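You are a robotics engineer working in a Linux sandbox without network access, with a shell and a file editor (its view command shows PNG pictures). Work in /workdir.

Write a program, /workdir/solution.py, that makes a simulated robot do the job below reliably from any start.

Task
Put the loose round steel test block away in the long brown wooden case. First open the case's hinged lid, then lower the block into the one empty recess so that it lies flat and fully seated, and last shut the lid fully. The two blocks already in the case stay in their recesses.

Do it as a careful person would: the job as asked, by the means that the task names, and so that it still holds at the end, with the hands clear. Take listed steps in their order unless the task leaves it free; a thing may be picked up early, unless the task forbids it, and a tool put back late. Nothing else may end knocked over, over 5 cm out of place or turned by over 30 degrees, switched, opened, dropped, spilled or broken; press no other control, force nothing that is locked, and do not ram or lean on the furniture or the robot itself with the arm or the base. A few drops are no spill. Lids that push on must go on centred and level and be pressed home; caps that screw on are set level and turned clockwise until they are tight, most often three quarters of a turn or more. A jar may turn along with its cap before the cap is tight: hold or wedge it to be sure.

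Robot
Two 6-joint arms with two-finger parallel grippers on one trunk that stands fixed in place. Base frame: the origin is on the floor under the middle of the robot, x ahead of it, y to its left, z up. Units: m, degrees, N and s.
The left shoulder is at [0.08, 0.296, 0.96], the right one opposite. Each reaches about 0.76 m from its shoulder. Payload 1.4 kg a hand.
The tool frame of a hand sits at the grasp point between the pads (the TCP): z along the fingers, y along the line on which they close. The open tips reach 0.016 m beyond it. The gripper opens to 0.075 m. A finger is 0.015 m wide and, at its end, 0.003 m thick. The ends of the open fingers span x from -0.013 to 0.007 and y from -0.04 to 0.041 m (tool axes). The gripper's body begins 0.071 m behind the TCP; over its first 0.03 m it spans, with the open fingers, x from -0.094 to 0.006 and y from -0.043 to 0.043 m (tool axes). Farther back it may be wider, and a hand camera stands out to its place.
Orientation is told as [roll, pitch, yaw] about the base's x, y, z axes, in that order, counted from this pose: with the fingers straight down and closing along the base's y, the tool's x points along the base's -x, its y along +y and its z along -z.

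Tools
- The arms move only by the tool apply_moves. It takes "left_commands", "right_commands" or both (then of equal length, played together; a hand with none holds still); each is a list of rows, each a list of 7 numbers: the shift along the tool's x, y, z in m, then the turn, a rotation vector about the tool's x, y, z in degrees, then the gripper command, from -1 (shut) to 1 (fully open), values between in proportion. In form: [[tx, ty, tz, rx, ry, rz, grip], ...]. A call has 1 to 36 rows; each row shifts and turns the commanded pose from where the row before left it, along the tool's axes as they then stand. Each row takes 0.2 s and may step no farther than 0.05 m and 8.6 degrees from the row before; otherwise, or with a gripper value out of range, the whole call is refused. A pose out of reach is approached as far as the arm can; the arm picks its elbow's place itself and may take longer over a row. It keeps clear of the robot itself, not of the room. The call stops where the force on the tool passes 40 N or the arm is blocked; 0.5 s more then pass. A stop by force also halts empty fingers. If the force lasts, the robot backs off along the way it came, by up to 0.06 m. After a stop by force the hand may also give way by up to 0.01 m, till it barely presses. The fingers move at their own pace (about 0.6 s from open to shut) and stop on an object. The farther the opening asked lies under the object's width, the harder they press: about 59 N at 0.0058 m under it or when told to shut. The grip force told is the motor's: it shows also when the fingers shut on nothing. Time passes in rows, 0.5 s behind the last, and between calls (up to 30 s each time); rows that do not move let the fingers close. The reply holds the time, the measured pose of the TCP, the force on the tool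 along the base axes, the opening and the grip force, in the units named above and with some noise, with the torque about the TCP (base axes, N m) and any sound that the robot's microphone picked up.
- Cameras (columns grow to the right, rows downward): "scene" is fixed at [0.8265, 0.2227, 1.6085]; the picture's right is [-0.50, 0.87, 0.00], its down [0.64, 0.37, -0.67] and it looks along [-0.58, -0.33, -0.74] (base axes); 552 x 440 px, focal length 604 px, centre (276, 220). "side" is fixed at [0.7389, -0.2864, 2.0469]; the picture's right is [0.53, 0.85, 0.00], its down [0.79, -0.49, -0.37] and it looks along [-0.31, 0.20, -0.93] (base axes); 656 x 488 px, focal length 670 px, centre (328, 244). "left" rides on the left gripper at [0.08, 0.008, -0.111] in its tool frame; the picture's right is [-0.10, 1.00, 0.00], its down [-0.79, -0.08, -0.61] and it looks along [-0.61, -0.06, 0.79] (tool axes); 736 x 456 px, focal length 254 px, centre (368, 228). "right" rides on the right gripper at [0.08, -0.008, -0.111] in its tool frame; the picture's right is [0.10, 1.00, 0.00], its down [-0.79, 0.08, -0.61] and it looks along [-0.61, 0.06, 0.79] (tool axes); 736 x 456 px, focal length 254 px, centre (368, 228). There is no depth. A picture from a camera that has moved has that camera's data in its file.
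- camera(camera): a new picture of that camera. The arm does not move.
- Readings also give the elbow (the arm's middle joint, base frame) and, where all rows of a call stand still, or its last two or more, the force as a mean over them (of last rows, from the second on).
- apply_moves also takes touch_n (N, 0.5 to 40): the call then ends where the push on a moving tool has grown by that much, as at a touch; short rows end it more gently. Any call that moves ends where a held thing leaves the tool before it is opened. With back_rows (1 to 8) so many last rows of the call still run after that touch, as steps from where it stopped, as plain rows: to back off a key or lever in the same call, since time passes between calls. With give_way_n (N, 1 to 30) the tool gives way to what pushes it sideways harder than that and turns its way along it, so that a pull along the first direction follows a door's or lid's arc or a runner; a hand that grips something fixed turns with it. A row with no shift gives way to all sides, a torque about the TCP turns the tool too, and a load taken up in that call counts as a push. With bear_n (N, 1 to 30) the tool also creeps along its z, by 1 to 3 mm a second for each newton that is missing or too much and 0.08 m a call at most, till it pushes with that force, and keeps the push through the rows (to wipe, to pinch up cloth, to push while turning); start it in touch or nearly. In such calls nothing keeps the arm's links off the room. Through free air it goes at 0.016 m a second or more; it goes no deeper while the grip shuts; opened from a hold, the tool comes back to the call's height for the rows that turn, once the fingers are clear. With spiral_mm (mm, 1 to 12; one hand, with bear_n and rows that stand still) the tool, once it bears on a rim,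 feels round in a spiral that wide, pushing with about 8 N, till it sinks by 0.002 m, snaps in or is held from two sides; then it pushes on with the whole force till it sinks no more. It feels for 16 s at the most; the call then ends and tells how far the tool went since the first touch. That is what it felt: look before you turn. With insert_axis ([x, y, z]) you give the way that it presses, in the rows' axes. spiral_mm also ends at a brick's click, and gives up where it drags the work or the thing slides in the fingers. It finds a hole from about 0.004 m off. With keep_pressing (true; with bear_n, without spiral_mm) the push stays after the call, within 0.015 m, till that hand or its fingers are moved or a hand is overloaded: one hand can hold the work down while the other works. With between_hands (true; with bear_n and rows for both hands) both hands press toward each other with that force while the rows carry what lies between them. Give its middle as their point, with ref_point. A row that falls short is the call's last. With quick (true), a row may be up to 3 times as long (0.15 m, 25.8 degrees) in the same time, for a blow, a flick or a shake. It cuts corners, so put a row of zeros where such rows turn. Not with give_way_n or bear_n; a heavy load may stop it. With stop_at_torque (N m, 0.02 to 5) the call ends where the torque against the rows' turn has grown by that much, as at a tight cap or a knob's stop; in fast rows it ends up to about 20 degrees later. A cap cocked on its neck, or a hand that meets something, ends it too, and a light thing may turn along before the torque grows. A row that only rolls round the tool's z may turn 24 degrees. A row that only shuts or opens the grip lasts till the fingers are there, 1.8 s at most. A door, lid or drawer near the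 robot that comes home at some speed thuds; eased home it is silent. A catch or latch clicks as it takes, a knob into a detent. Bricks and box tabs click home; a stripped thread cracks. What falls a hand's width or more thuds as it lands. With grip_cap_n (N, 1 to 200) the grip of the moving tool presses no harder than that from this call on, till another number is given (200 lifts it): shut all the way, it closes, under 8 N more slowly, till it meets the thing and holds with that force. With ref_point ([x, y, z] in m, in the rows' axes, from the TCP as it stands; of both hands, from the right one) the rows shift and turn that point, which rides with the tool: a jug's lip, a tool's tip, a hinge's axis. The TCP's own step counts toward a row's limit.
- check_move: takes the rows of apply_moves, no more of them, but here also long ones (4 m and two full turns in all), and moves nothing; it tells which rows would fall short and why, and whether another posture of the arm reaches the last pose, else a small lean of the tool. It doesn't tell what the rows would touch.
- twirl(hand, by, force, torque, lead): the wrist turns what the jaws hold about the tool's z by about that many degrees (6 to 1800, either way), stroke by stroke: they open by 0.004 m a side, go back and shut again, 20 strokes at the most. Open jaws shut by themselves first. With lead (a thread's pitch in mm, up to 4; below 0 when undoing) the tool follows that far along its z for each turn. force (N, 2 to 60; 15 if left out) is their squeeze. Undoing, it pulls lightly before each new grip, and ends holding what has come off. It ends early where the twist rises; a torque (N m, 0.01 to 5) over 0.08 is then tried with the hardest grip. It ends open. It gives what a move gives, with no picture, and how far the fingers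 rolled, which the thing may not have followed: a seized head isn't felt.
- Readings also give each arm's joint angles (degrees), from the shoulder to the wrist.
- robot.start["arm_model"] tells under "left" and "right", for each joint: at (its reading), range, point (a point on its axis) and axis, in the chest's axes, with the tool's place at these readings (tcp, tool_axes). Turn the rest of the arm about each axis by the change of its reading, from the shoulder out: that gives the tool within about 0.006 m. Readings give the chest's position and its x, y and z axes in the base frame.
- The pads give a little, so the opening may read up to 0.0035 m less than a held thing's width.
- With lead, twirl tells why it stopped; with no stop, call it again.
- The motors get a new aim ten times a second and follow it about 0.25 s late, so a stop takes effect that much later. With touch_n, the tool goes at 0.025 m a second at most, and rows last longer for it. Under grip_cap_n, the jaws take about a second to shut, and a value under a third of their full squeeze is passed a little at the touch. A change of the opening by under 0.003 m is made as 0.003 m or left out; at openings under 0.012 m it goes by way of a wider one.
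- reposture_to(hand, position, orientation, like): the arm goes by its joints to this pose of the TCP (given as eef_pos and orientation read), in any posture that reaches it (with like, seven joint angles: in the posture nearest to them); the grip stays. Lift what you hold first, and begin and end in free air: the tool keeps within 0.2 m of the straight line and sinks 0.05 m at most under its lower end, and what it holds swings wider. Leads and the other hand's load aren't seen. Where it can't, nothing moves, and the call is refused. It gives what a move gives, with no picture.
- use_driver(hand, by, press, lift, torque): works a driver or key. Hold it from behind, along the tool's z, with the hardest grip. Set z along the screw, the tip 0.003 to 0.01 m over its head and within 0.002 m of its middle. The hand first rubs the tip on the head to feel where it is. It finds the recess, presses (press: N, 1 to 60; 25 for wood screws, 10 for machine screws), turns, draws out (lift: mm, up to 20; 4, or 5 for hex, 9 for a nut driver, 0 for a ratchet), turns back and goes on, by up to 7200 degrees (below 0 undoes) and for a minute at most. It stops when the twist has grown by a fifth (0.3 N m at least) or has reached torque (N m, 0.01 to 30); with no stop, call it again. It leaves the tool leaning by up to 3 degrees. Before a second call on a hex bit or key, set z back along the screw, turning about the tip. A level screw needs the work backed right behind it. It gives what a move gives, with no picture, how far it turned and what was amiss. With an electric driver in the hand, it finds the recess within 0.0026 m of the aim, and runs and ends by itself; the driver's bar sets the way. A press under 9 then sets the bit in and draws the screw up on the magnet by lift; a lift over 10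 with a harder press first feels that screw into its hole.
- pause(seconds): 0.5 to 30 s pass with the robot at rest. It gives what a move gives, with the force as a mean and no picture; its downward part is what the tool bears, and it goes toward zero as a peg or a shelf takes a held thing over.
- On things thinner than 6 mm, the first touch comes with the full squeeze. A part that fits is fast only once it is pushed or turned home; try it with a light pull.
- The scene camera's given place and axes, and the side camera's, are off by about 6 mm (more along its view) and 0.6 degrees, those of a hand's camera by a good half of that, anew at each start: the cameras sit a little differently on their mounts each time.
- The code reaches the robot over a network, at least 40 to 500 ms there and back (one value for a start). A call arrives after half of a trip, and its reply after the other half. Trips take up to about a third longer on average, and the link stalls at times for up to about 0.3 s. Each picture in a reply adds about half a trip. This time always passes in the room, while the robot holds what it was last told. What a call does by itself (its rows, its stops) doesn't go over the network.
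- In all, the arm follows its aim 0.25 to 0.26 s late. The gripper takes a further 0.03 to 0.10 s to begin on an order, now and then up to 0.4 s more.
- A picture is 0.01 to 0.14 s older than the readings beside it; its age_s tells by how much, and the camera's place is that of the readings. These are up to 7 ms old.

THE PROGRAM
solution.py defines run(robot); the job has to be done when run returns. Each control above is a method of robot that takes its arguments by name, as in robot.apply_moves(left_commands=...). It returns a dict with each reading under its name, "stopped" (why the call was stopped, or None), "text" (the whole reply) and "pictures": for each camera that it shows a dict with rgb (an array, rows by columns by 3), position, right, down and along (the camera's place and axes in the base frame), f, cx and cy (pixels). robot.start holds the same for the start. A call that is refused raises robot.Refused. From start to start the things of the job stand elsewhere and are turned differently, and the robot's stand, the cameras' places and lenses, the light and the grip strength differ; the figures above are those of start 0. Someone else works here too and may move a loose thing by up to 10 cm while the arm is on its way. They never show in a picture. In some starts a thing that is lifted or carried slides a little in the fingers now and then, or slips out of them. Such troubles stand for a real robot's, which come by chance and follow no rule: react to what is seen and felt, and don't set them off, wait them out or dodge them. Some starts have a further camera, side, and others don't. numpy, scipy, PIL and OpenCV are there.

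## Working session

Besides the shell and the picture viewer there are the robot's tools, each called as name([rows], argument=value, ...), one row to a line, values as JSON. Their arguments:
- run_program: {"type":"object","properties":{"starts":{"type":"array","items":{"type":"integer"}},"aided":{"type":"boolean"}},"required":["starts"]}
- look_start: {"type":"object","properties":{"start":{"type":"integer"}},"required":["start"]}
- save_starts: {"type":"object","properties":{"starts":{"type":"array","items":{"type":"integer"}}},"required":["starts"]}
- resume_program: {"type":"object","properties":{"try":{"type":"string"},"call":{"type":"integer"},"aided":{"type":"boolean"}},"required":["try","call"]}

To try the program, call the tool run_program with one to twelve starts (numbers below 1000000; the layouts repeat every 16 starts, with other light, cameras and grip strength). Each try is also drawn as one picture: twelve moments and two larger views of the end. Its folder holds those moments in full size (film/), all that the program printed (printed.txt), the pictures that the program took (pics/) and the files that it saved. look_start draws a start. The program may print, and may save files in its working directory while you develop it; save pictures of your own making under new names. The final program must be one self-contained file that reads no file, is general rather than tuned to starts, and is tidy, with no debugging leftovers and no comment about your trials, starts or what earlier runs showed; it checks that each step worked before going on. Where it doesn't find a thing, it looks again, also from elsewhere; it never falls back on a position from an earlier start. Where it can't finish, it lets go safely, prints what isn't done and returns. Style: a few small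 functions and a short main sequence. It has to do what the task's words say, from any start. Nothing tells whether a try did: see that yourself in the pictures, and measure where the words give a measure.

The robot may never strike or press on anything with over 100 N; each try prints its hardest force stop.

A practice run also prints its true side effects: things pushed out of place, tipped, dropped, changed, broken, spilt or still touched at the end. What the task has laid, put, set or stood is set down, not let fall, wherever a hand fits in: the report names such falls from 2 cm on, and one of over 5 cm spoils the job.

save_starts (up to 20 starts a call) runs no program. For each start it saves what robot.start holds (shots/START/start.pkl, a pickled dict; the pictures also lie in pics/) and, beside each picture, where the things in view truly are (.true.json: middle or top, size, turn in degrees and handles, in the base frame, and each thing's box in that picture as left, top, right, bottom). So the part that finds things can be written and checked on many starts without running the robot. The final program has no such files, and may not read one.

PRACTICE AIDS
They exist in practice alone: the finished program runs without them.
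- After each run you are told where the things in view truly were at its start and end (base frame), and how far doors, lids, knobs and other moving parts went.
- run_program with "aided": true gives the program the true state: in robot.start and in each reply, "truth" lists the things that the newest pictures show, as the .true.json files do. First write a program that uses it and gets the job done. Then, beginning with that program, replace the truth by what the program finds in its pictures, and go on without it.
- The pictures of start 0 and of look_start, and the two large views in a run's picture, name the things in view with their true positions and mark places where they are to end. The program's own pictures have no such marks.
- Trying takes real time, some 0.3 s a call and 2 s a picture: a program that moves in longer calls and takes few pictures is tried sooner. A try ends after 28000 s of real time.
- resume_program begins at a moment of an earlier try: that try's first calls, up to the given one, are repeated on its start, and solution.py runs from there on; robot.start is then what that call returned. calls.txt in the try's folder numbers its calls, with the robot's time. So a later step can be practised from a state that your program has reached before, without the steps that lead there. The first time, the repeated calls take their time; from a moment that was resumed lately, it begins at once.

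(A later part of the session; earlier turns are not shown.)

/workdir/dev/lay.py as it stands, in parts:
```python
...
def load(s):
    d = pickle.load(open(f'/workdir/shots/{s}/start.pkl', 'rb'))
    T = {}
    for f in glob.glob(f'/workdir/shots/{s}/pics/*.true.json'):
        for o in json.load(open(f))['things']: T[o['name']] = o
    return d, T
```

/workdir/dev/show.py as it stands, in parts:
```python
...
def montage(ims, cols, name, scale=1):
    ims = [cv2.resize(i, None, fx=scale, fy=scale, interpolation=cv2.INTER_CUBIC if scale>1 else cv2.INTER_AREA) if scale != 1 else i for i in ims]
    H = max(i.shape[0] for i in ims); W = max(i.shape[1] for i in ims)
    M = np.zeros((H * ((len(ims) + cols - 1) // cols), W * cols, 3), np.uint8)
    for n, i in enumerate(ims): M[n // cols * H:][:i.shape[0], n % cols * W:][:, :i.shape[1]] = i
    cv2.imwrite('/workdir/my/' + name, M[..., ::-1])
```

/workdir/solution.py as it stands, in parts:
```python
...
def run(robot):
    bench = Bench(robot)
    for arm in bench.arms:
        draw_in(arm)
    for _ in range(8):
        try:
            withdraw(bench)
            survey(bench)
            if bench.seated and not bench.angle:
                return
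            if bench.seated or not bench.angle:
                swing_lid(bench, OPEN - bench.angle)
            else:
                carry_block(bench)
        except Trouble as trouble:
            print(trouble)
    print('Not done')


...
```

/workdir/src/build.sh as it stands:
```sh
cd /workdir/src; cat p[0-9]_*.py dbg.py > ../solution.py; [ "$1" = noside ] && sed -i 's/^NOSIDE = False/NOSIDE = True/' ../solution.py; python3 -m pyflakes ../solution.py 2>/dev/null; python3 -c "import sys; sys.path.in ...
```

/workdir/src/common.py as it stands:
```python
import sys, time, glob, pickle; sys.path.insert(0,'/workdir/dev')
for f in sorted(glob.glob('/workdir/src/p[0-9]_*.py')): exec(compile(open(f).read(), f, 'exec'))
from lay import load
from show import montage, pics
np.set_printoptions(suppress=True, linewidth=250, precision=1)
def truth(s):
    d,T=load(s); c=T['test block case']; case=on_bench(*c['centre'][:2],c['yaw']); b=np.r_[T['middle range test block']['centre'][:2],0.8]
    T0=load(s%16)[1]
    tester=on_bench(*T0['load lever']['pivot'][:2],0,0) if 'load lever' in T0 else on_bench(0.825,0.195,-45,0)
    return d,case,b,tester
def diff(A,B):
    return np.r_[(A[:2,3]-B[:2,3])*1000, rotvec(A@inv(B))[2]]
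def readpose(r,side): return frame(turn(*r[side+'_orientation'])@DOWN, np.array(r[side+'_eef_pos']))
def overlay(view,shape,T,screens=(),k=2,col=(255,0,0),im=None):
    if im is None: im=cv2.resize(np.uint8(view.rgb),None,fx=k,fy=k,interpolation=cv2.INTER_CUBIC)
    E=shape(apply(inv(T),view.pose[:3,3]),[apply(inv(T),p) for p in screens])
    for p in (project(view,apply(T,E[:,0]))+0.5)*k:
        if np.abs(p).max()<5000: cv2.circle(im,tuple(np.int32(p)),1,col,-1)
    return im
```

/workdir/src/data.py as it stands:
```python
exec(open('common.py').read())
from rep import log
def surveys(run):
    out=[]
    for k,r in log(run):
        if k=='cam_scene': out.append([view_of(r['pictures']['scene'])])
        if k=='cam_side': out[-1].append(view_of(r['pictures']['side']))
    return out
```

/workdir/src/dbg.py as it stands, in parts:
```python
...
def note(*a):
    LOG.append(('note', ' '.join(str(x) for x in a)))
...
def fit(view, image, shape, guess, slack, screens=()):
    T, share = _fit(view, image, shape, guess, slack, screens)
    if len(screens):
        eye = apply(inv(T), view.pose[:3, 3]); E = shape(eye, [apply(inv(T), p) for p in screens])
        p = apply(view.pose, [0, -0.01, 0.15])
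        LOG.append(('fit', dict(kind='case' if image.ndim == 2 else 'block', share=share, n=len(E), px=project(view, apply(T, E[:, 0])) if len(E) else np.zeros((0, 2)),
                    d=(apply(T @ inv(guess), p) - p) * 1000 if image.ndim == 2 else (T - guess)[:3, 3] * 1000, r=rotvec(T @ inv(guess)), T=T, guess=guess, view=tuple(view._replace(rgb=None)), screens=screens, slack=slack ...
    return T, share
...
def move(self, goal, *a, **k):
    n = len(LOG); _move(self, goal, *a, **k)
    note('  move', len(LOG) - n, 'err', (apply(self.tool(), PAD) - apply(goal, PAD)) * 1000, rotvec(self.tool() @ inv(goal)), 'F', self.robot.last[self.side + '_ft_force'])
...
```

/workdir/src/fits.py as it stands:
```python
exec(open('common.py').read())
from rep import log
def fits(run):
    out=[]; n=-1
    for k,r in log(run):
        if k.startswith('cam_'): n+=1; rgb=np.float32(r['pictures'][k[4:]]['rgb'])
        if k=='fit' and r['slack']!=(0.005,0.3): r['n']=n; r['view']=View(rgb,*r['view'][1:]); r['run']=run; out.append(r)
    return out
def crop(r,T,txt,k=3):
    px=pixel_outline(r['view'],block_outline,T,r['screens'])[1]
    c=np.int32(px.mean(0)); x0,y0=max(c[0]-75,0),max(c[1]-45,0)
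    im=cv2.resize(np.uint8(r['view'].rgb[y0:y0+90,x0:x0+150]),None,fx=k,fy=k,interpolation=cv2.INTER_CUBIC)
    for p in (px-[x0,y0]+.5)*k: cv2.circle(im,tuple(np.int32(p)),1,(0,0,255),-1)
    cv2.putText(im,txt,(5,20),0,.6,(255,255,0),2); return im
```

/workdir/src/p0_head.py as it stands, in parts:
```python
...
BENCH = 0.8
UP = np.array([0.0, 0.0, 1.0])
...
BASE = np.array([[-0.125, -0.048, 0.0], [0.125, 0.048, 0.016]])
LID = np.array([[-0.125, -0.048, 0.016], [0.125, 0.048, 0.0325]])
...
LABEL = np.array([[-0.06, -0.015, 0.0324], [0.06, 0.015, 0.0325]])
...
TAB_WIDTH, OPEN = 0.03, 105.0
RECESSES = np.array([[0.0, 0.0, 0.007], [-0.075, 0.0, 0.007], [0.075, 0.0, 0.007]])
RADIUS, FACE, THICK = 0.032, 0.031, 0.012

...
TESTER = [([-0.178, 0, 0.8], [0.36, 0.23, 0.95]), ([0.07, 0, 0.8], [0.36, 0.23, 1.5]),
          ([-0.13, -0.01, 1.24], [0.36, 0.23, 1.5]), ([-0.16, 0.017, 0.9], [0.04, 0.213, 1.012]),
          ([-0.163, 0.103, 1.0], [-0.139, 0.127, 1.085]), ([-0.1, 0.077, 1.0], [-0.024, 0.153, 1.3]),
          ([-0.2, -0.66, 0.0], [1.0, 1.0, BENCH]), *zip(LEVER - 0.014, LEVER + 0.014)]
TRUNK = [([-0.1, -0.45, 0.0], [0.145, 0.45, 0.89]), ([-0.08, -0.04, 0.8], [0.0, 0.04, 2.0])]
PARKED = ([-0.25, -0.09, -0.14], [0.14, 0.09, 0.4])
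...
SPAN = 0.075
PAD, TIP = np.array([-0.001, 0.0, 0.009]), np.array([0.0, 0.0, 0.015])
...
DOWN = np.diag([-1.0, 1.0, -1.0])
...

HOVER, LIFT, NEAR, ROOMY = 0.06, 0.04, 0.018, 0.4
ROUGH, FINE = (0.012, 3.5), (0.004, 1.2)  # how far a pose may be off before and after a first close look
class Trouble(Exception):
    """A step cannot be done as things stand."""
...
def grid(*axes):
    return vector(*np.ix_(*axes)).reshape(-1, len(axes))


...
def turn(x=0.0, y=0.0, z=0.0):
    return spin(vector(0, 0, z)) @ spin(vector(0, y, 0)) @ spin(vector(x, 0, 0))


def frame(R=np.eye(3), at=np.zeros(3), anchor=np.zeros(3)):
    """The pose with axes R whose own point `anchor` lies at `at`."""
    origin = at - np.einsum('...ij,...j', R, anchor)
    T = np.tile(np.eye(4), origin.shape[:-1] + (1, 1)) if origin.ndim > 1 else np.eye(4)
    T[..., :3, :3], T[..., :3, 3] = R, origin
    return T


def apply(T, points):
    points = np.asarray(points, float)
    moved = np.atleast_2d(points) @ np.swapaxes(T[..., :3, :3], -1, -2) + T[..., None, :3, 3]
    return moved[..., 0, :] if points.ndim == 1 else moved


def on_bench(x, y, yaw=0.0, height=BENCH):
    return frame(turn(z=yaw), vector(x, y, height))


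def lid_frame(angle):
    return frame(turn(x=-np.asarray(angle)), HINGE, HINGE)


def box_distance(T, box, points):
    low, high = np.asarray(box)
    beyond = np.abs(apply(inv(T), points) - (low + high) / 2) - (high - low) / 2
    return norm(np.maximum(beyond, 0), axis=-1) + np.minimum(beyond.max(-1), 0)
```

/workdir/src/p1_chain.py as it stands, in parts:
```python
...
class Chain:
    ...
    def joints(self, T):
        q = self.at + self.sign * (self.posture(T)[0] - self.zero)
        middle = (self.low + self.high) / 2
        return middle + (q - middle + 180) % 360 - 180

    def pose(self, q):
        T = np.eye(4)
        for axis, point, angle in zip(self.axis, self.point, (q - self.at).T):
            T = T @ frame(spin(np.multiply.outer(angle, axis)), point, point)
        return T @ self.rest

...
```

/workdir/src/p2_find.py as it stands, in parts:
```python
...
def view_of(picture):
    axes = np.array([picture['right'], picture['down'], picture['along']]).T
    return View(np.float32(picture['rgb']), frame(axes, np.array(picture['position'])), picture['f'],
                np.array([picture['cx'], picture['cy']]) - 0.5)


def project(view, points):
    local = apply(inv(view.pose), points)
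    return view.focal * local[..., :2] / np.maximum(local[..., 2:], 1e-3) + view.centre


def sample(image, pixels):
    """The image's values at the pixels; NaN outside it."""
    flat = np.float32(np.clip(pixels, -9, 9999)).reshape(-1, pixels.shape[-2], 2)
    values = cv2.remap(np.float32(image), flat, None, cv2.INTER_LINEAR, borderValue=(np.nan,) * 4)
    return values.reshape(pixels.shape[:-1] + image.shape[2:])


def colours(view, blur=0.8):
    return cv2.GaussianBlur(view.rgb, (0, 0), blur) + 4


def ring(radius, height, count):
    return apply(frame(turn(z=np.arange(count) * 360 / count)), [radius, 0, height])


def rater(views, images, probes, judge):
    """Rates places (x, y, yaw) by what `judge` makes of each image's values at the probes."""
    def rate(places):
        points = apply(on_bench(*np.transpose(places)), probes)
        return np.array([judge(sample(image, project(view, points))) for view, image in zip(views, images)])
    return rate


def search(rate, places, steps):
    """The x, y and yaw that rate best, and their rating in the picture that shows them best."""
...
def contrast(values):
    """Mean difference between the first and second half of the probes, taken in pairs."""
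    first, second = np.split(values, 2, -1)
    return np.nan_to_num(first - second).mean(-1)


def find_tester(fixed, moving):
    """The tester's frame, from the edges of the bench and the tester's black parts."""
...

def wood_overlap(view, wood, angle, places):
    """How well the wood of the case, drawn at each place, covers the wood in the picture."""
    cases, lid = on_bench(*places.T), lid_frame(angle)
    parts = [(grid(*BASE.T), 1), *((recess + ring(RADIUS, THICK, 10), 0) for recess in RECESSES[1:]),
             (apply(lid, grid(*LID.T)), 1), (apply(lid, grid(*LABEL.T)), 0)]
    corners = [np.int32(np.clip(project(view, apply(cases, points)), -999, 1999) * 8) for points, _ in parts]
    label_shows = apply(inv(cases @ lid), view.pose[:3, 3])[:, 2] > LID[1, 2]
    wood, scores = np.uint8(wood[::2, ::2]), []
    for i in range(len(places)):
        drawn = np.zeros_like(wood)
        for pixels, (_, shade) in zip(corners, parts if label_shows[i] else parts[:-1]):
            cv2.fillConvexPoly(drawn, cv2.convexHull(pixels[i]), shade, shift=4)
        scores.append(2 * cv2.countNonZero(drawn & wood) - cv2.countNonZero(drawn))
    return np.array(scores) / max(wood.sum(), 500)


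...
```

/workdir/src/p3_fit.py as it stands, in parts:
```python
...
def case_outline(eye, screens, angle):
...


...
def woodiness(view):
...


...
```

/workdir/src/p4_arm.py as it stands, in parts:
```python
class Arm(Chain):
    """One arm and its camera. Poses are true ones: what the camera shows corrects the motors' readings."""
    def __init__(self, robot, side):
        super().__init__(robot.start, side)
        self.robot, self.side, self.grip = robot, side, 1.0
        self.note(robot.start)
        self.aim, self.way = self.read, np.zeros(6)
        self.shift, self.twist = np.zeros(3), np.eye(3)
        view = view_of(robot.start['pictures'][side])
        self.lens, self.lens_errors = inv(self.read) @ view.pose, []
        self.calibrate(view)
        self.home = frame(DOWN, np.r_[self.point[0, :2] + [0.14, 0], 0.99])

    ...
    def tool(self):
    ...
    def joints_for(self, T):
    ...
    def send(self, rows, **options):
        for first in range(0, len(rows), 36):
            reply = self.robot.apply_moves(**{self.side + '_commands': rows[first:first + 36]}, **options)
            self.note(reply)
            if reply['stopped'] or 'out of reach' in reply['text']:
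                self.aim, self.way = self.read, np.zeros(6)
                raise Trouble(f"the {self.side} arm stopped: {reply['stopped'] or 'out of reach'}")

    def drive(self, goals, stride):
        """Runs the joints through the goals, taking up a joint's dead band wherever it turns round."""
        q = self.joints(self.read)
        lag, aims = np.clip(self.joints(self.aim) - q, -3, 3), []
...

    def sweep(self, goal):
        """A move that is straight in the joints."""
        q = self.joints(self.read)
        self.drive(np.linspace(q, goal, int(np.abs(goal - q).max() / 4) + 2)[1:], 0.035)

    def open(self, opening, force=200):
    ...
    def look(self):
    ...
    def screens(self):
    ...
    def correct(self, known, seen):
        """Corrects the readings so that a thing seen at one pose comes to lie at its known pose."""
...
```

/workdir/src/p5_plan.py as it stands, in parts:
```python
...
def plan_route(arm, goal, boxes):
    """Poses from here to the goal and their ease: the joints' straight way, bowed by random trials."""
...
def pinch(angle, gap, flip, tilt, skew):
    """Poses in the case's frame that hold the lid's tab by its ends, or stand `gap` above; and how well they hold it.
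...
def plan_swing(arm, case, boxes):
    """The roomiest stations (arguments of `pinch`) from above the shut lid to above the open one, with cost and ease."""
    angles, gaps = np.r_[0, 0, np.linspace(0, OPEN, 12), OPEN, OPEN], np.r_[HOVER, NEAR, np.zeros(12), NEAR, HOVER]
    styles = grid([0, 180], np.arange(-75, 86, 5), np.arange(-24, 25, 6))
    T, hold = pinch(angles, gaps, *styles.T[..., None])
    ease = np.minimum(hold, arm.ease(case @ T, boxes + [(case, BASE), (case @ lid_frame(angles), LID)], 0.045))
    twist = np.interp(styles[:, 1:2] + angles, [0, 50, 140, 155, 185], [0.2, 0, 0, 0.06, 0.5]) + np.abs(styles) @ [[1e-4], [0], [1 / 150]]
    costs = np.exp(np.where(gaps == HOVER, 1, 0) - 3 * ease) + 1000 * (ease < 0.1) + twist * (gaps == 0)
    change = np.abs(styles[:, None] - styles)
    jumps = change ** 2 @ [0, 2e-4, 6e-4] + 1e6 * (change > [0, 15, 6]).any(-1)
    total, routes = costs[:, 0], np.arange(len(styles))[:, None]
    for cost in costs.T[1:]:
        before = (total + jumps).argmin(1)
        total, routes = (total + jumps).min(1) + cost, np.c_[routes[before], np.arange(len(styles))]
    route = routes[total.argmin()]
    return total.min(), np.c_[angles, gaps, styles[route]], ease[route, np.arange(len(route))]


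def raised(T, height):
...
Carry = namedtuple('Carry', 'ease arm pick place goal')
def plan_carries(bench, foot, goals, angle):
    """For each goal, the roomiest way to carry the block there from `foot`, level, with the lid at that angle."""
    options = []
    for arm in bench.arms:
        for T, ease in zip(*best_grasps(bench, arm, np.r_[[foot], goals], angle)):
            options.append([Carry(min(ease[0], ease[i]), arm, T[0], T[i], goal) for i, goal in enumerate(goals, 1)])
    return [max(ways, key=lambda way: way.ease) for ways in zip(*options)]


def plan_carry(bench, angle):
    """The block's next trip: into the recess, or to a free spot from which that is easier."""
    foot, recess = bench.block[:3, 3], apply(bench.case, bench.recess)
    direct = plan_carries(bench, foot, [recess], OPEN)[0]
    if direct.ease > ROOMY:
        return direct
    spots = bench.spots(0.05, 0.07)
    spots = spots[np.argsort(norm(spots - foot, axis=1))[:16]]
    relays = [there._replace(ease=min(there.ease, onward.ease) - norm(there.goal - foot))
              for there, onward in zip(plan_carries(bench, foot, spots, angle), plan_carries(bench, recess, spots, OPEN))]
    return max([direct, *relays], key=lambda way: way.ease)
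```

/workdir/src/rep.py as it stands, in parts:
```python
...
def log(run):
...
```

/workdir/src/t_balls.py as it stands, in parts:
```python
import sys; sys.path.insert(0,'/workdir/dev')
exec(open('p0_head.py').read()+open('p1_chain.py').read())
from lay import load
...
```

```bash
cd /workdir/src; sed -i 's/0.032, 0.031, 0.012/0.032, 0.0315, 0.012/' p0_head.py; python3 - <<'E'
s=open('p2_find.py').read()
a=s.index('def wood_overlap')
s=s[:a]+'''def wood_overlap(view, angle, places):
    """How well the wood of the case, drawn at each place, covers the wood in the picture."""
    cases, lid = on_bench(*places.T), lid_frame(angle)
    parts = [(grid(*BASE.T), 1), *((recess + ring(RADIUS, THICK, 10), 0) for recess in RECESSES[1:]),
             (apply(lid, grid(*LID.T)), 1), (apply(lid, grid(*LABEL.T)), 0)]
    corners = [np.int32(np.clip(project(view, apply(cases, points)), -999, 1999) * 16) for points, _ in parts]
    label_shows = apply(inv(cases @ lid), view.pose[:3, 3])[:, 2] > LID[1, 2]
    wood, scores = wooden(view), []
    for i in range(len(places)):
        drawn = np.zeros_like(wood)
        for pixels, (_, shade) in zip(corners, parts if label_shows[i] else parts[:-1]):
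            cv2.fillConvexPoly(drawn, cv2.convexHull(pixels[i]), shade, shift=4)
        scores.append(2 * cv2.countNonZero(drawn & wood) - cv2.countNonZero(drawn))
    return np.array(scores) / max(wood.sum(), 2000)


def find_case(views):
    """The case's frame, its lid's angle, the rating, and the views shifted so that each shows the case just there."""
    places = grid(np.arange(0.25, 0.85, 0.025), np.arange(-0.45, 0.45, 0.025), np.arange(0, 360, 20))
    near_wood = rater(views, map(wooden, views), ring(0.04, 0.02, 8), average)(places).sum(0)
    places, found = places[np.argsort(near_wood)[-1200:]], []
    for angle in (0.0, OPEN):
        place, _ = search(lambda some: [wood_overlap(view, angle, some) for view in views], places, [0.025, 0.025, 20])
        own, scores = zip(*(search(lambda some: [wood_overlap(view, angle, some)], place[None], [0.025, 0.025, 6]) for view in views))
        found.append((sum(scores), angle, on_bench(*place), own, scores))
    _, angle, case, own, scores = max(found, key=lambda item: item[0])
    views = [view._replace(pose=case @ inv(on_bench(*place)) @ view.pose) if score > 0.3 else view
             for view, place, score in zip(views, own, scores)]
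    if angle == 0:
        case = max(case, case @ ABOUT, key=lambda T: sum(brass(view, T, np.r_[ON_TAB, ON_HINGES]) for view in views))
    return case, angle, max(scores), views


def brass(view, case, probes):
    red, green, blue = colours(view).transpose(2, 0, 1)
    return average(sample(np.clip((green - blue - np.abs(red - green)) / green, 0, 0.3), project(view, apply(case, probes))))


def roundness(values):
    """High where the probes of `find_block` lie round a disc's rim, unless a black ring, like the magnifier's, surrounds it."""
    face, within, rim, without, collar, beyond, before, after = np.moveaxis(values.reshape(len(values), 8, -1, 3), 1, 0)
    edge = np.ptp([within, rim, without], axis=0).max(-1) - np.abs(before - after).max(-1)
    black = (np.minimum(face, beyond) - collar)[..., 1] > 0.3
    red, green, _ = np.moveaxis(face - beyond, -1, 0)
    apart = np.clip((np.abs(red - green) + 0.15 * np.abs(green)) / 0.06, 0, 1)
    return average(np.clip((edge - 0.02) / 0.06, 0, 1) * ~black) * (1 - average(black)) * np.sqrt(average(apart))


def find_block(views, feet, doubt):
    """The block's frame and its rating, among the given places of its foot, less the doubt about each."""
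    rings = [ring(radius, THICK, 24) for radius in (0.024, 0.029, FACE, 0.034, 0.04, 0.05)]
    probes = np.concatenate(rings + [rings[2] @ turn(z=by) for by in (-4.5, 4.5)])
    rate = rater(views, [np.log(colours(view, 0.7)) for view in views], probes, roundness)
    scores = np.hstack([rate(some) for some in np.array_split(np.insert(feet, 2, 0, axis=1), 30)])
    scores = scores.max(0) + 0.15 * (np.median(scores, 0) - scores.max(0)) - doubt
    return frame(at=feet[scores.argmax()]), scores.max()
'''
s=s.replace('''def ring(''','''def wooden(view):
    red, green, blue = colours(view).transpose(2, 0, 1)
    return np.uint8((red - green > 0.06 * red) & (green - blue > 0.15 * green))


def average(values):
    return np.nan_to_num(values).mean(-1)


def ring(''')
s=s.replace("return np.nan_to_num(first - second).mean(-1)","return average(first - second)")
open('p2_find.py','w').write(s)
s=open('p0_head.py').read()
s=s.replace("def box_distance",'''ABOUT = on_bench(0, 0, 180, 0)
ON_TAB = grid(np.linspace(-0.012, 0.012, 5), [-0.05, -0.054, -0.058], [0.022])
ON_HINGES = grid([-0.081, -0.069, 0.069, 0.081], [0.05], [0.016])


def box_distance''')
open('p0_head.py','w').write(s)
E
cat > t_case.py <<'E'
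exec(open('data.py').read())
half=int(sys.argv[1]); items=[]
for s in (0,2,3,4,5,7,9,10,13,14):
    S=surveys(f'018_start{s}'); items+=[(s,0,S[0],None),(s,OPEN,S[1],None)]
    if s in (2,3,5,9): items.append((s,OPEN,S[-1],{2:(.486,-.129),3:(.502,-.011),5:(.637,.016),9:(.517,-.147)}[s]))
for s in range(16,56):
    P=load(s)[0]['pictures']; items.append((s,0,[view_of(P[n]) for n in ('scene','side') if n in P],None))
st=[]
class W: pass
for s,ang,V,at in items[half::2]:
    _,case,b,tester=truth(s)
    if at: b=np.r_[at,.807]
    for v in (V,V[:1])[:len(V)]:
        t=time.time(); c,a,sc,vs=find_case(v); d=diff(c,case); t=time.time()-t
        br=[sum(brass(x,T,np.r_[ON_TAB,ON_HINGES]) for x in vs) for T in (c,c@ABOUT)]
        feet=apply(tester,grid(np.arange(-.18,.25,.002),np.arange(-.64,-.01,.002),[BENCH]))
        feet[:,2]+=0.007*(box_distance(c,BASE,feet)<0.01)
        doubt=1.0*(norm(feet[:,None]-apply(c,RECESSES[1:]),axis=-1).min(1)<0.03)
        t2=time.time(); B,q=find_block(vs,feet,doubt); e=(apply(inv(c),B[:3,3])-apply(inv(case),b))*1000
        st.append([sc,br[0]-br[1] if not a else .2,norm(d[:2]),abs(d[2]),q,norm(e),t,time.time()-t2])
        if a!=ang or norm(d[:2])>22 or abs(d[2])>3 or st[-1][1]<0.03 or sc<0.55 or q<0.68 or norm(e)>9 or at: print(s,len(v),ang,a,d,e,np.round(st[-1],2).tolist()[:5:4],round(st[-1][1],2))
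np.set_printoptions(precision=2); print(np.percentile(st,[0,50,100],axis=0))
E
(python3 t_case.py 0 > o1.txt 2>&1 &  python3 t_case.py 1 > o2.txt 2>&1; wait); cat o1.txt o2.txt
```

```text
2 2 105.0 105.0 [ 3.6 -6.5 -1.2] [2.4 1.5 0. ] [0.85, 0.89] 0.2
2 1 105.0 105.0 [ 3.8 -2.3 -1.3] [-7.8 -4.6  0. ] [0.85, 0.89] 0.2
5 2 105.0 105.0 [ 8.  -4.2 -0.3] [1.3 0.1 0. ] [0.77, 0.86] 0.2
5 1 105.0 105.0 [ 9.8 -4.2  0.3] [ 17.1 -11.9   0. ] [0.69, 0.58] 0.2
9 1 105.0 105.0 [22.2  1.7 -1.2] [ 0.7 -6.6  0. ] [0.86, 0.82] 0.2
22 1 0 0.0 [-6.  11.3 -0.3] [16.6 -7.   0. ] [0.87, 0.86] 0.17
30 1 0 0.0 [-16.4  -4.5  -0.3] [ -0.2 -17.2   0. ] [0.86, 0.74] 0.14
38 1 0 0.0 [5.7 8.6 1. ] [9.6 4.5 0. ] [0.89, 0.87] 0.14
40 1 0 0.0 [-2.2 -2.2  0.7] [6.7 6.3 0. ] [0.91, 0.68] 0.15
42 1 0 0.0 [-1.5 -1.  -0.8] [  0.5 -16.    0. ] [0.84, 0.74] 0.17
[[ 0.69  0.07  1.04  0.    0.58  0.19  0.32  1.09]
 [ 0.93  0.2   6.8   0.33  0.88  3.75  0.65  1.64]
 [ 0.97  0.4  22.23  2.67  1.   20.85  0.95  2.62]]
3 2 105.0 105.0 [-7.8  6.  -0.3] [ -7.4 -12.2   0. ] [0.85, 0.67] 0.2
3 1 105.0 105.0 [-9.5  6.7  0.3] [-2.   3.2  0. ] [0.78, 0.73] 0.2
9 2 105.0 105.0 [10.5  4.2  0. ] [ -9.5 -20.2   0. ] [0.72, 0.78] 0.2
9 1 105.0 105.0 [22.   1.7 -1.8] [ 3.  -1.6  0. ] [0.72, 0.81] 0.2
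10 2 105.0 105.0 [ 6.8  4.8 -1.7] [ -88.5 -220.6    7. ] [0.86, 0.78] 0.2
10 1 105.0 105.0 [-13.6   2.5  -2.2] [ 111.6 -242.4    7. ] [0.86, 0.68] 0.2
43 1 0 0.0 [11.7 12.7 -1.5] [12.2 -8.6  0. ] [0.83, 0.9] 0.15
45 2 0 0.0 [ 8.5 -2.2 -2.5] [10.7 -0.2  0. ] [0.94, 0.88] 0.34
45 1 0 0.0 [11.8 -7.  -1.3] [ 8.6 -4.1  0. ] [0.88, 1.0] 0.13
49 2 0 0.0 [ 1.8 -2.  -1. ] [-1.9 13.6  0. ] [0.93, 0.95] 0.22
49 1 0 0.0 [ 1.2 -7.2 -2.3] [-0.8 10.3  0. ] [0.84, 1.0] 0.04
51 1 0 0.0 [2.4 2.5 0.5] [-3.9  0.5  0. ] [0.94, 0.91] 0.02
[[  0.58   0.02   0.75   0.     0.67   0.21   0.33   1.07]
 [  0.92   0.2    8.1    0.33   0.9    4.1    0.62   1.65]
 [  0.97   0.38  22.02   2.5    1.   266.98   1.     2.6 ]]
```

```bash
cd /workdir/src; python3 - <<'E'
s=open('p2_find.py').read()
s=s.replace("    return average(np.clip((edge - 0.02) / 0.06, 0, 1) * ~black) * (1 - average(black)) * np.sqrt(average(apart))",
"    wood = face[..., 0] - face[..., 2] > 0.45\n    return average(np.clip((edge - 0.02) / 0.06, 0, 1) * ~black) * (1 - average(black)) * np.sqrt(average(apart * (1 - 0.7 * wood)))")
open('p2_find.py','w').write(s)
E
cat > t_m.py <<'E'
exec(open('data.py').read())
ims=[]
for s,i,n in ((9,1,2),(3,-1,2),(5,-1,1),(10,1,2),(2,-1,1)):
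    V=surveys(f'018_start{s}')[i][:n]; _,case,b,tester=truth(s)
    c,a,sc,vs=find_case(V)
    feet=apply(tester,grid(np.arange(-.18,.25,.002),np.arange(-.64,-.01,.002),[BENCH])); feet[:,2]+=0.007*(box_distance(c,BASE,feet)<0.01)
    doubt=1.0*(norm(feet[:,None]-apply(c,RECESSES[1:]),axis=-1).min(1)<0.03)
    B,q=find_block(vs,feet,doubt)
    for v in vs:
        im=cv2.resize(np.uint8(v.rgb),None,fx=2,fy=2); w=cv2.resize(wooden(v),None,fx=2,fy=2); im[cv2.Canny(w*255,50,100)>0]=(0,255,0)
        im=overlay(v,lambda *x:case_outline(*x,a),c,im=im); im=overlay(v,block_outline,B,col=(0,0,255),im=im)
        p=project(v,np.array([(c[:3,3]+B[:3,3])/2]))[0]*2; im=cv2.getRectSubPix(im,(440,400),tuple(map(float,p))); cv2.putText(im,f'{s} {q:.2f}',(5,25),0,.8,(255,255,0),2); ims.append(im)
montage(ims,4,'rep.png',1)
E
python3 t_m.py
```

```text
(no output)
```

View /workdir/my/rep.png

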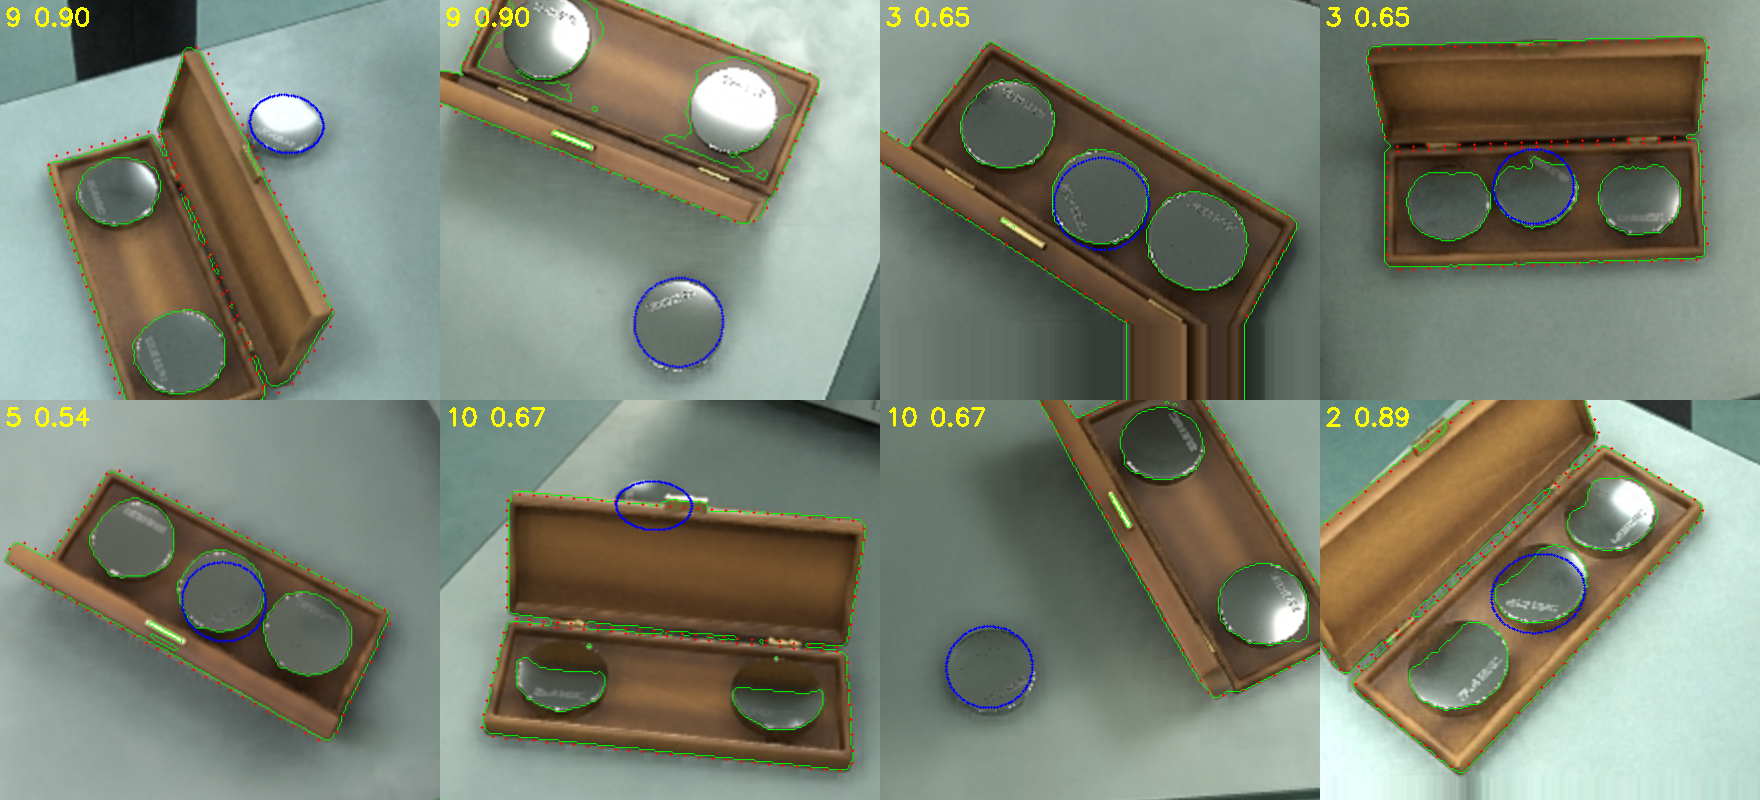

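```bash
cd /workdir/src; python3 - <<'E'
s=open('p2_find.py').read()
s=s.replace("black = (np.minimum(face, beyond) - collar)[..., 1] > 0.3","black = ((np.minimum(face, beyond) - collar)[..., 1] > 0.3) & (collar[..., 0] - collar[..., 2] < 0.22)")
s=s.replace("face[..., 2] > 0.45","face[..., 2] > 0.35")
open('p2_find.py','w').write(s)

s=open('p4_arm.py').read()
s=s.replace("self.robot, self.side, self.grip = robot, side, 1.0","self.robot, self.side, self.grip, self.mishaps = robot, side, 1.0, 0")
s=s.replace('''            if reply['stopped'] or 'out of reach' in reply['text']:
                self.aim, self.way = self.read, np.zeros(6)
                raise Trouble(f"the {self.side} arm stopped: {reply['stopped'] or 'out of reach'}")
''','''            if reply['stopped'] or 'out of reach' in reply['text']:
                self.aim, self.way = self.read, np.zeros(6)
                if reply['stopped']:
                    self.mishaps += 'left the tool' not in reply['stopped']
                    raise Trouble(reply['stopped'])
                return
''')
s=s.replace('''    def sweep(''','''    def check_at(self, goal, within):
        if norm(apply(self.tool(), PAD) - apply(goal, PAD)) > within:
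            self.mishaps += 1
            raise Trouble(f'the {self.side} hand did not get there')

    def sweep(''')
open('p4_arm.py','w').write(s)

s=open('p5_plan.py').read()
s=s.replace("return total.min(), np.c_","return total.min() + 2 * arm.mishaps, np.c_")
s=s.replace("Carry(min(ease[0], ease[i]), arm,","Carry(min(ease[0], ease[i]) - 0.1 * arm.mishaps, arm,")
s=s[:s.index('def plan_carry(')]+'''def plan_carry(bench, angle):
    """The block's next trip, with the lid at that angle: into the recess, or to a free spot from which that is easier."""
    foot, recess = bench.block[:3, 3], apply(bench.case, bench.recess)
    ways = plan_carries(bench, foot, [recess], OPEN) if angle else []
    if not ways or ways[0].ease < 0.7:
        spots = bench.spots(0.04, 0.06)
        spots = spots[(box_distance(bench.case, BASE, spots) > 0.07) & (norm(spots - foot, axis=1) > 0.04)]
        spots = spots[np.argsort(norm(spots - foot, axis=1))[:48:2]]
        for there, onward in zip(plan_carries(bench, foot, spots, angle), plan_carries(bench, recess, spots, OPEN)):
            ways.append(there._replace(ease=min(there.ease, onward.ease) - 0.1 - 0.5 * norm(there.goal - foot)))
    return max(ways, key=lambda way: way.ease)
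'''
open('p5_plan.py','w').write(s)
E
cat > p6_job.py <<'E'


# ---------------------------------------------------------------- the job

class Bench:
    """The robot's arms and what is known of the things in front of them."""

    def __init__(self, robot):
        self.robot, self.arms = robot, [Arm(robot, side) for side in ('right', 'left')]
        self.tester = self.case = self.angle = self.block = None
        self.recess, self.seated, self.tries, self.misses = RECESSES[0], False, 0, []

    def boxes(self, arm, angle=None):
        """What the arm has to keep off; with the lid's angle, the case too."""
        boxes = [(self.tester, box) for box in TESTER] + [(np.eye(4), box) for box in TRUNK]
        boxes += [(frame(at=other.home[:3, 3]), PARKED) for other in self.arms if other is not arm]
        return boxes if angle is None else boxes + [(self.case, BASE), (self.case @ lid_frame(angle), LID)]

    def taken(self):
        return RECESSES[(RECESSES != self.recess).any(1)]

    def spots(self, step, margin):
        """Places on the free part of the bench, at least `margin` from its edges and the tester."""
        return apply(self.tester, grid(np.arange(margin - 0.19, 0.25, step), np.arange(margin - 0.65, -margin, step), [BENCH]))


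def travel(bench, arm, goal):
    """Takes the hand to the goal by a free way."""
    route, ease = plan_route(arm, goal, bench.boxes(arm, bench.angle))
    if ease.min() < min(ease[0], ease[-1], ROOMY) - 0.25:
        arm.mishaps += 1
        raise Trouble(f'no free way for the {arm.side} arm')
    arm.drive(arm.joints_for(route[1:]), 0.03)
    arm.check_at(goal, 0.04)


def holds_block(arm):
    return arm.grip < 0 and abs(arm.width - 2 * RADIUS) < 0.006


def set_down(arm, pose):
    """Lowers the block from above the pose till it is borne, and lets go."""
    for height in np.arange((arm.tool() - pose)[2, 3] - 0.004, -0.04, -0.004):
        arm.drive(arm.joints_for(raised(pose, height)[None]), 0.002)
        if (arm.tool() - pose)[2, 3] > height + 0.003:
            break
    arm.open(0.071)


def withdraw(bench):
    """Lets go, lifts the hands clear and parks them."""
    for arm in bench.arms:
        if holds_block(arm):
            set_down(arm, arm.tool())
        if arm.grip < 0:
            arm.open(0.05)
        if norm((arm.read - arm.home)[:3, 3]) > 0.06:
            arm.move(raised(arm.tool(), np.clip(BENCH + 0.08 - arm.tool()[2, 3], 0, HOVER)), within=0.009)
            arm.drive(arm.joints_for(plan_route(arm, arm.home, bench.boxes(arm, bench.angle))[0][1:]), 0.03)


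def draw_in(arm):
    """Parks an arm before the bench is known: first toward its shoulder, then round."""
    now, home = arm.joints(arm.read), arm.joints(arm.home)
    arm.sweep(np.r_[now[0], home[1:5], now[5]])
    arm.sweep(home)


def look_from(bench, place):
    goal = frame(turn(y=-20) @ DOWN, place)
    arm = max(bench.arms, key=lambda arm: arm.ease(goal, bench.boxes(arm)))
    travel(bench, arm, goal)
    view = arm.look()
    withdraw(bench)
    return view


def locate(bench, views):
    """Finds the case and the loose block in the views; returns the poorer of their ratings."""
    case, angle, case_score, views = find_case(views)
    if case_score < 0.4:
        return 0.0
    if angle == 0 and bench.case is not None and case[:3, 1] @ bench.case[:3, 1] < 0:
        case = case @ ABOUT
    bench.case, bench.angle = case, angle
    if bench.seated:
        return case_score + 0.15
    feet = bench.spots(0.002, 0.005)
    feet[box_distance(case, BASE, feet) < 0.01] += bench.recess * UP
    doubt = 1.0 * (norm(feet[:, None] - apply(case, bench.taken()), axis=-1).min(1) < 0.03)
    for miss in bench.misses:
        doubt += 0.08 * (norm(feet - miss, axis=1) < 0.02)
    bench.block, block_score = find_block(views, feet, doubt)
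    if block_score < 0.45:
        bench.block = None
    return min(case_score + 0.15, block_score)


def survey(bench):
    """Looks over the bench with the fixed cameras, and with the hands' cameras where a doubt is left."""
    names = [name for name in bench.robot.start['pictures'] if name not in ('left', 'right')]
    views = [view_of(bench.robot.camera(camera=name)['pictures'][name]) for name in names]
    if bench.tester is None:
        bench.tester, score = find_tester(views, [arm.look() for arm in bench.arms])
    score = locate(bench, views)
    for place in VANTAGES:
        if score < 0.72:
            views.append(look_from(bench, place))
            score = locate(bench, views)
    if score == 0:
        raise Trouble('the case is not to be seen')


def sight_case(bench, arm, angle, slack):
    view = arm.look()
    seen, share = fit(view, woodiness(view), lambda *args: case_outline(*args, angle), bench.case, slack, arm.screens())
    if share < 0.4:
        raise Trouble('the case does not show as expected')
    arm.correct(bench.case, seen)
    return view._replace(pose=bench.case @ inv(seen) @ view.pose)


def sight_block(view, arm, guess, slack):
    seen, share = fit(view, np.log(colours(view)) / 0.1, block_outline, guess, slack, arm.screens())
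    if share < 0.6:
        raise Trouble('the block does not show as expected')
    return seen


def swing_lid(bench, angle):
    """Pinches the lid's tab by its ends and carries it round, open or shut."""
    plans = [(*plan_swing(arm, bench.case, bench.boxes(arm)), arm) for arm in bench.arms]
    _, stations, ease, arm = min(plans, key=lambda plan: plan[0])
    if ease.min() < 0.1:
        raise Trouble("no arm can work the lid's tab")
    stations = stations if angle else stations[::-1]

    def at(stage):
        return bench.case @ pinch(*(np.interp(stage, np.arange(len(column)), column) for column in stations.T))[0]

    arm.open(0.05)
    travel(bench, arm, at(0))
    for stage, slack in ((1, ROUGH), (2, FINE), (2, FINE)):
        view = sight_case(bench, arm, bench.angle, slack)
        if angle and stage == 1 and brass(view, bench.case, ON_TAB) < 0.05:
            bench.case = bench.case @ ABOUT
            raise Trouble("the lid's tab is not on this side")
        arm.move(at(stage), within=0.001)
    arm.open(0, force=14)
    if abs(arm.width - TAB_WIDTH) > 0.005:
        raise Trouble("the fingers missed the lid's tab")
    arm.drive(arm.joints_for(at(np.r_[2.5:11.5:0.5, 11.5:12.5 if angle else 13.05:0.1])), 0.012)
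    bench.angle = angle
    arm.open(0.045)
    for stage in (14, 15):
        arm.move(at(stage), within=0.01)


def pick_up(bench, arm, grasp):
    """Closes in on the block by sight, grips it by its rim and lifts it."""
    arm.open(SPAN)
    travel(bench, arm, raised(grasp, HOVER))
    bench.misses.append(bench.block[:3, 3])
    for height, slack in ((0.025, ROUGH), (0, FINE)):
        arm.correct(bench.block, sight_block(arm.look(), arm, bench.block, slack))
        arm.move(raised(grasp, height))
    bench.misses.clear()
    arm.check_at(grasp, 0.005)
    arm.open(0)
    if not holds_block(arm):
        raise Trouble('the fingers missed the block')
    arm.move(raised(grasp, LIFT), within=0.01)


def carry_block(bench, way):
    """Carries the block as planned; one that is put into the recess is checked there."""
    arm, to_recess = way.arm, box_distance(bench.case, BASE, way.goal) < 0
    pick_up(bench, arm, way.pick)
    try:
        travel(bench, arm, raised(way.place, LIFT))
        for height, slack in ((0.025, ROUGH), (0.012, FINE)) if to_recess else ():
            sight_case(bench, arm, OPEN, slack)
            arm.move(raised(way.place, height), within=0.001)
    except Trouble:
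        if holds_block(arm):
            travel(bench, arm, raised(way.pick, LIFT))
        raise
    set_down(arm, way.place)
    arm.move(raised(way.place, HOVER), within=0.02)
    if to_recess:
        view = sight_case(bench, arm, OPEN, FINE)
        eye, top = view.pose[:3, 3], apply(sight_block(view, arm, frame(at=way.goal), (0.006, 1.2)), THICK * UP)
        foot = eye + (top - eye) * (way.goal[2] + THICK - eye[2]) / (top - eye)[2] - THICK * UP
        bench.tries += 1
        bench.seated = norm(foot - way.goal) < 0.003 + 0.0015 * bench.tries
        note('seated', bench.seated, (foot - way.goal) @ bench.case[:3, :3] * 1000)


def advance(bench):
    """Takes the next step that the state of the case and the block calls for."""
    if bench.seated:
        return swing_lid(bench, 0)
    if bench.block is None and bench.angle:
        raise Trouble('the block is not to be seen')
    way = None if bench.block is None else plan_carry(bench, OPEN)
    if way and way.ease < 0.15 and box_distance(bench.case, BASE, bench.block[:3, 3]) > RADIUS:
        clear_of_lid = plan_carry(bench, 0)
        if clear_of_lid.ease > way.ease + 0.1:
            return swing_lid(bench, 0) if bench.angle else carry_block(bench, clear_of_lid)
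    if not bench.angle:
        return swing_lid(bench, OPEN)
    if way.ease < -0.1:
        raise Trouble('no arm can take the block')
    return carry_block(bench, way)


def run(robot):
    bench = Bench(robot)
    for arm in bench.arms:
        draw_in(arm)
    for _ in range(12):
        try:
            withdraw(bench)
            survey(bench)
            if bench.seated and not bench.angle:
                return
            advance(bench)
        except Trouble as trouble:
            print(trouble)
    withdraw(bench)
    print('Not done')
E
sed -i 's/^HOVER, LIFT/VANTAGES = grid_placeholder\nHOVER, LIFT/' p0_head.py; sed -i 's/^VANTAGES = grid_placeholder/VANTAGES = np.array([[0.33, 0.03, 1.03], [0.33, -0.2, 1.03]])/' p0_head.py
sed -i "s/^_wrap('find_case'.*/&\n_wrap('brass', lambda a, r: (len(a[2]), round(float(r), 2)))/" dbg.py; sed -i "s/print(trouble)/print(trouble); note('TROUBLE', trouble)/" p6_job.py
(python3 t_case.py 0 > o1.txt 2>&1 &  python3 t_case.py 1 > o2.txt 2>&1; wait); cat o1.txt o2.txt | grep -E "105|^ ?\[" ; python3 t_carry.py 2 9 13 7; cat > t_m.py <<'E'
exec(open('fits.py').read())
for run in ['017_start1']+[f'018_start{s}' for s in (0,2,3,4,5,7,9,10,13,14)]:
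    r=fits(run)[0]; print(run[9:],*[round(float(brass(r['view'],r['T'],ON_TAB+[x,0,0])),2) for x in (0,-.035,.035)],end=' | ')
E
python3 t_m.py; sh build.sh
```

```text
2 2 105.0 105.0 [ 3.6 -6.5 -1.2] [2.  5.4 0. ] [0.85, 0.91] 0.2
2 1 105.0 105.0 [ 3.8 -2.3 -1.3] [-7.8 -4.6  0. ] [0.85, 0.87] 0.2
5 2 105.0 105.0 [ 8.  -4.2 -0.3] [ 0.1 -1.5  0. ] [0.77, 0.99] 0.2
5 1 105.0 105.0 [ 9.8 -4.2  0.3] [1.2 0.2 0. ] [0.69, 0.96] 0.2
9 1 105.0 105.0 [22.2  1.7 -1.2] [ 0.7 -6.6  0. ] [0.86, 0.82] 0.2
[[ 0.69  0.07  1.04  0.    0.68  0.19  0.29  0.86]
 [ 0.93  0.2   6.8   0.33  0.88  3.75  0.54  1.6 ]
 [ 0.97  0.4  22.23  2.67  1.   17.98  0.91  2.52]]
3 2 105.0 105.0 [-7.8  6.  -0.3] [ 0.5 -2.1  0. ] [0.85, 0.96] 0.2
3 1 105.0 105.0 [-9.5  6.7  0.3] [ 1.3 -2.3  0. ] [0.78, 0.97] 0.2
9 2 105.0 105.0 [10.5  4.2  0. ] [ 2.5 -0.2  0. ] [0.72, 0.98] 0.2
9 1 105.0 105.0 [22.   1.7 -1.8] [ 1.  -1.6  0. ] [0.72, 0.97] 0.2
10 2 105.0 105.0 [ 6.8  4.8 -1.7] [-11.3  -1.2   0. ] [0.86, 0.67] 0.2
10 1 105.0 105.0 [-13.6   2.5  -2.2] [ 111.2 -222.7    7. ] [0.86, 0.54] 0.2
[[  0.58   0.02   0.75   0.     0.54   0.21   0.31   0.88]
 [  0.92   0.2    8.1    0.33   0.91   3.86   0.57   1.6 ]
 [  0.97   0.38  22.02   2.5    1.   249.06   0.87   2.54]]
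2 left 0.62 goal [ 487. -131.  807.] tilt 45 routes 0.87 2.26|1.46 0.71 0.71 top 47 4.4
9 left 0.76 goal [360.  95. 800.] tilt 0 routes 0.87 1.02|0.80 0.80 1.34 top 41 4.4
13 left 0.51 goal [440.  95. 800.] tilt 45 routes 0.39 0.39|0.60 0.60 0.99 top 40 4.5
7 right 0.83 goal [ 422. -196.  807.] tilt 45 routes 0.51 0.51|0.43 0.43 0.99 top 151 0.5
1 0.25 0.04 0.05 | 0 0.27 0.07 0.07 | 2 0.09 0.06 0.03 | 3 0.21 0.01 0.02 | 4 0.21 0.01 0.06 | 5 0.24 0.05 0.01 | 7 0.27 0.09 0.07 | 9 0.25 0.07 0.07 | 10 0.3 0.19 0.18 | 13 0.27 0.07 0.08 | 14 0.28 0.08 0.08 | 
```

```bash
cd /workdir/src; python3 - <<'E'
s=open('p6_job.py').read()
s=s.replace('''def set_down(arm, pose):
    """Lowers the block from above the pose till it is borne, and lets go."""
    for height in np.arange((arm.tool() - pose)[2, 3] - 0.004, -0.04, -0.004):
        arm.drive(arm.joints_for(raised(pose, height)[None]), 0.002)
        if (arm.tool() - pose)[2, 3] > height + 0.003:
            break
''','''def set_down(arm, pose):
    """Lowers the block toward the pose, no farther than till it is borne, and lets go."""
    for height in np.arange(0, (arm.tool() - pose)[2, 3] - 0.002, 0.004)[::-1]:
        arm.drive(arm.joints_for(raised(pose, height)[None]), 0.002)
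        if (arm.tool() - pose)[2, 3] > height + 0.007:
            break
''')
s=s.replace("set_down(arm, arm.tool())","set_down(arm, raised(arm.tool(), BENCH - 0.02 - arm.tool()[2, 3]))")
s=s.replace("    set_down(arm, way.place)\n","    set_down(arm, raised(way.place, -0.001 if to_recess else -0.03))\n")
s=s.replace('''        if angle and stage == 1 and brass(view, bench.case, ON_TAB) < 0.05:
            bench.case = bench.case @ ABOUT
            raise Trouble("the lid's tab is not on this side")
''','')
s=s.replace('''    if abs(arm.width - TAB_WIDTH) > 0.005:
''','''    if abs(arm.width - TAB_WIDTH) > 0.005:
        if angle and brass(view, bench.case, ON_TAB) < brass(view, bench.case, ON_TAB + [0.04, 0, 0]) + 0.03:
            bench.case = bench.case @ ABOUT
''')
open('p6_job.py','w').write(s)
s=open('p5_plan.py').read()
s=s.replace("ways[0].ease < 0.7","ways[0].ease < 0.5")
open('p5_plan.py','w').write(s)
E
sh build.sh
```

```text
(no output)
```

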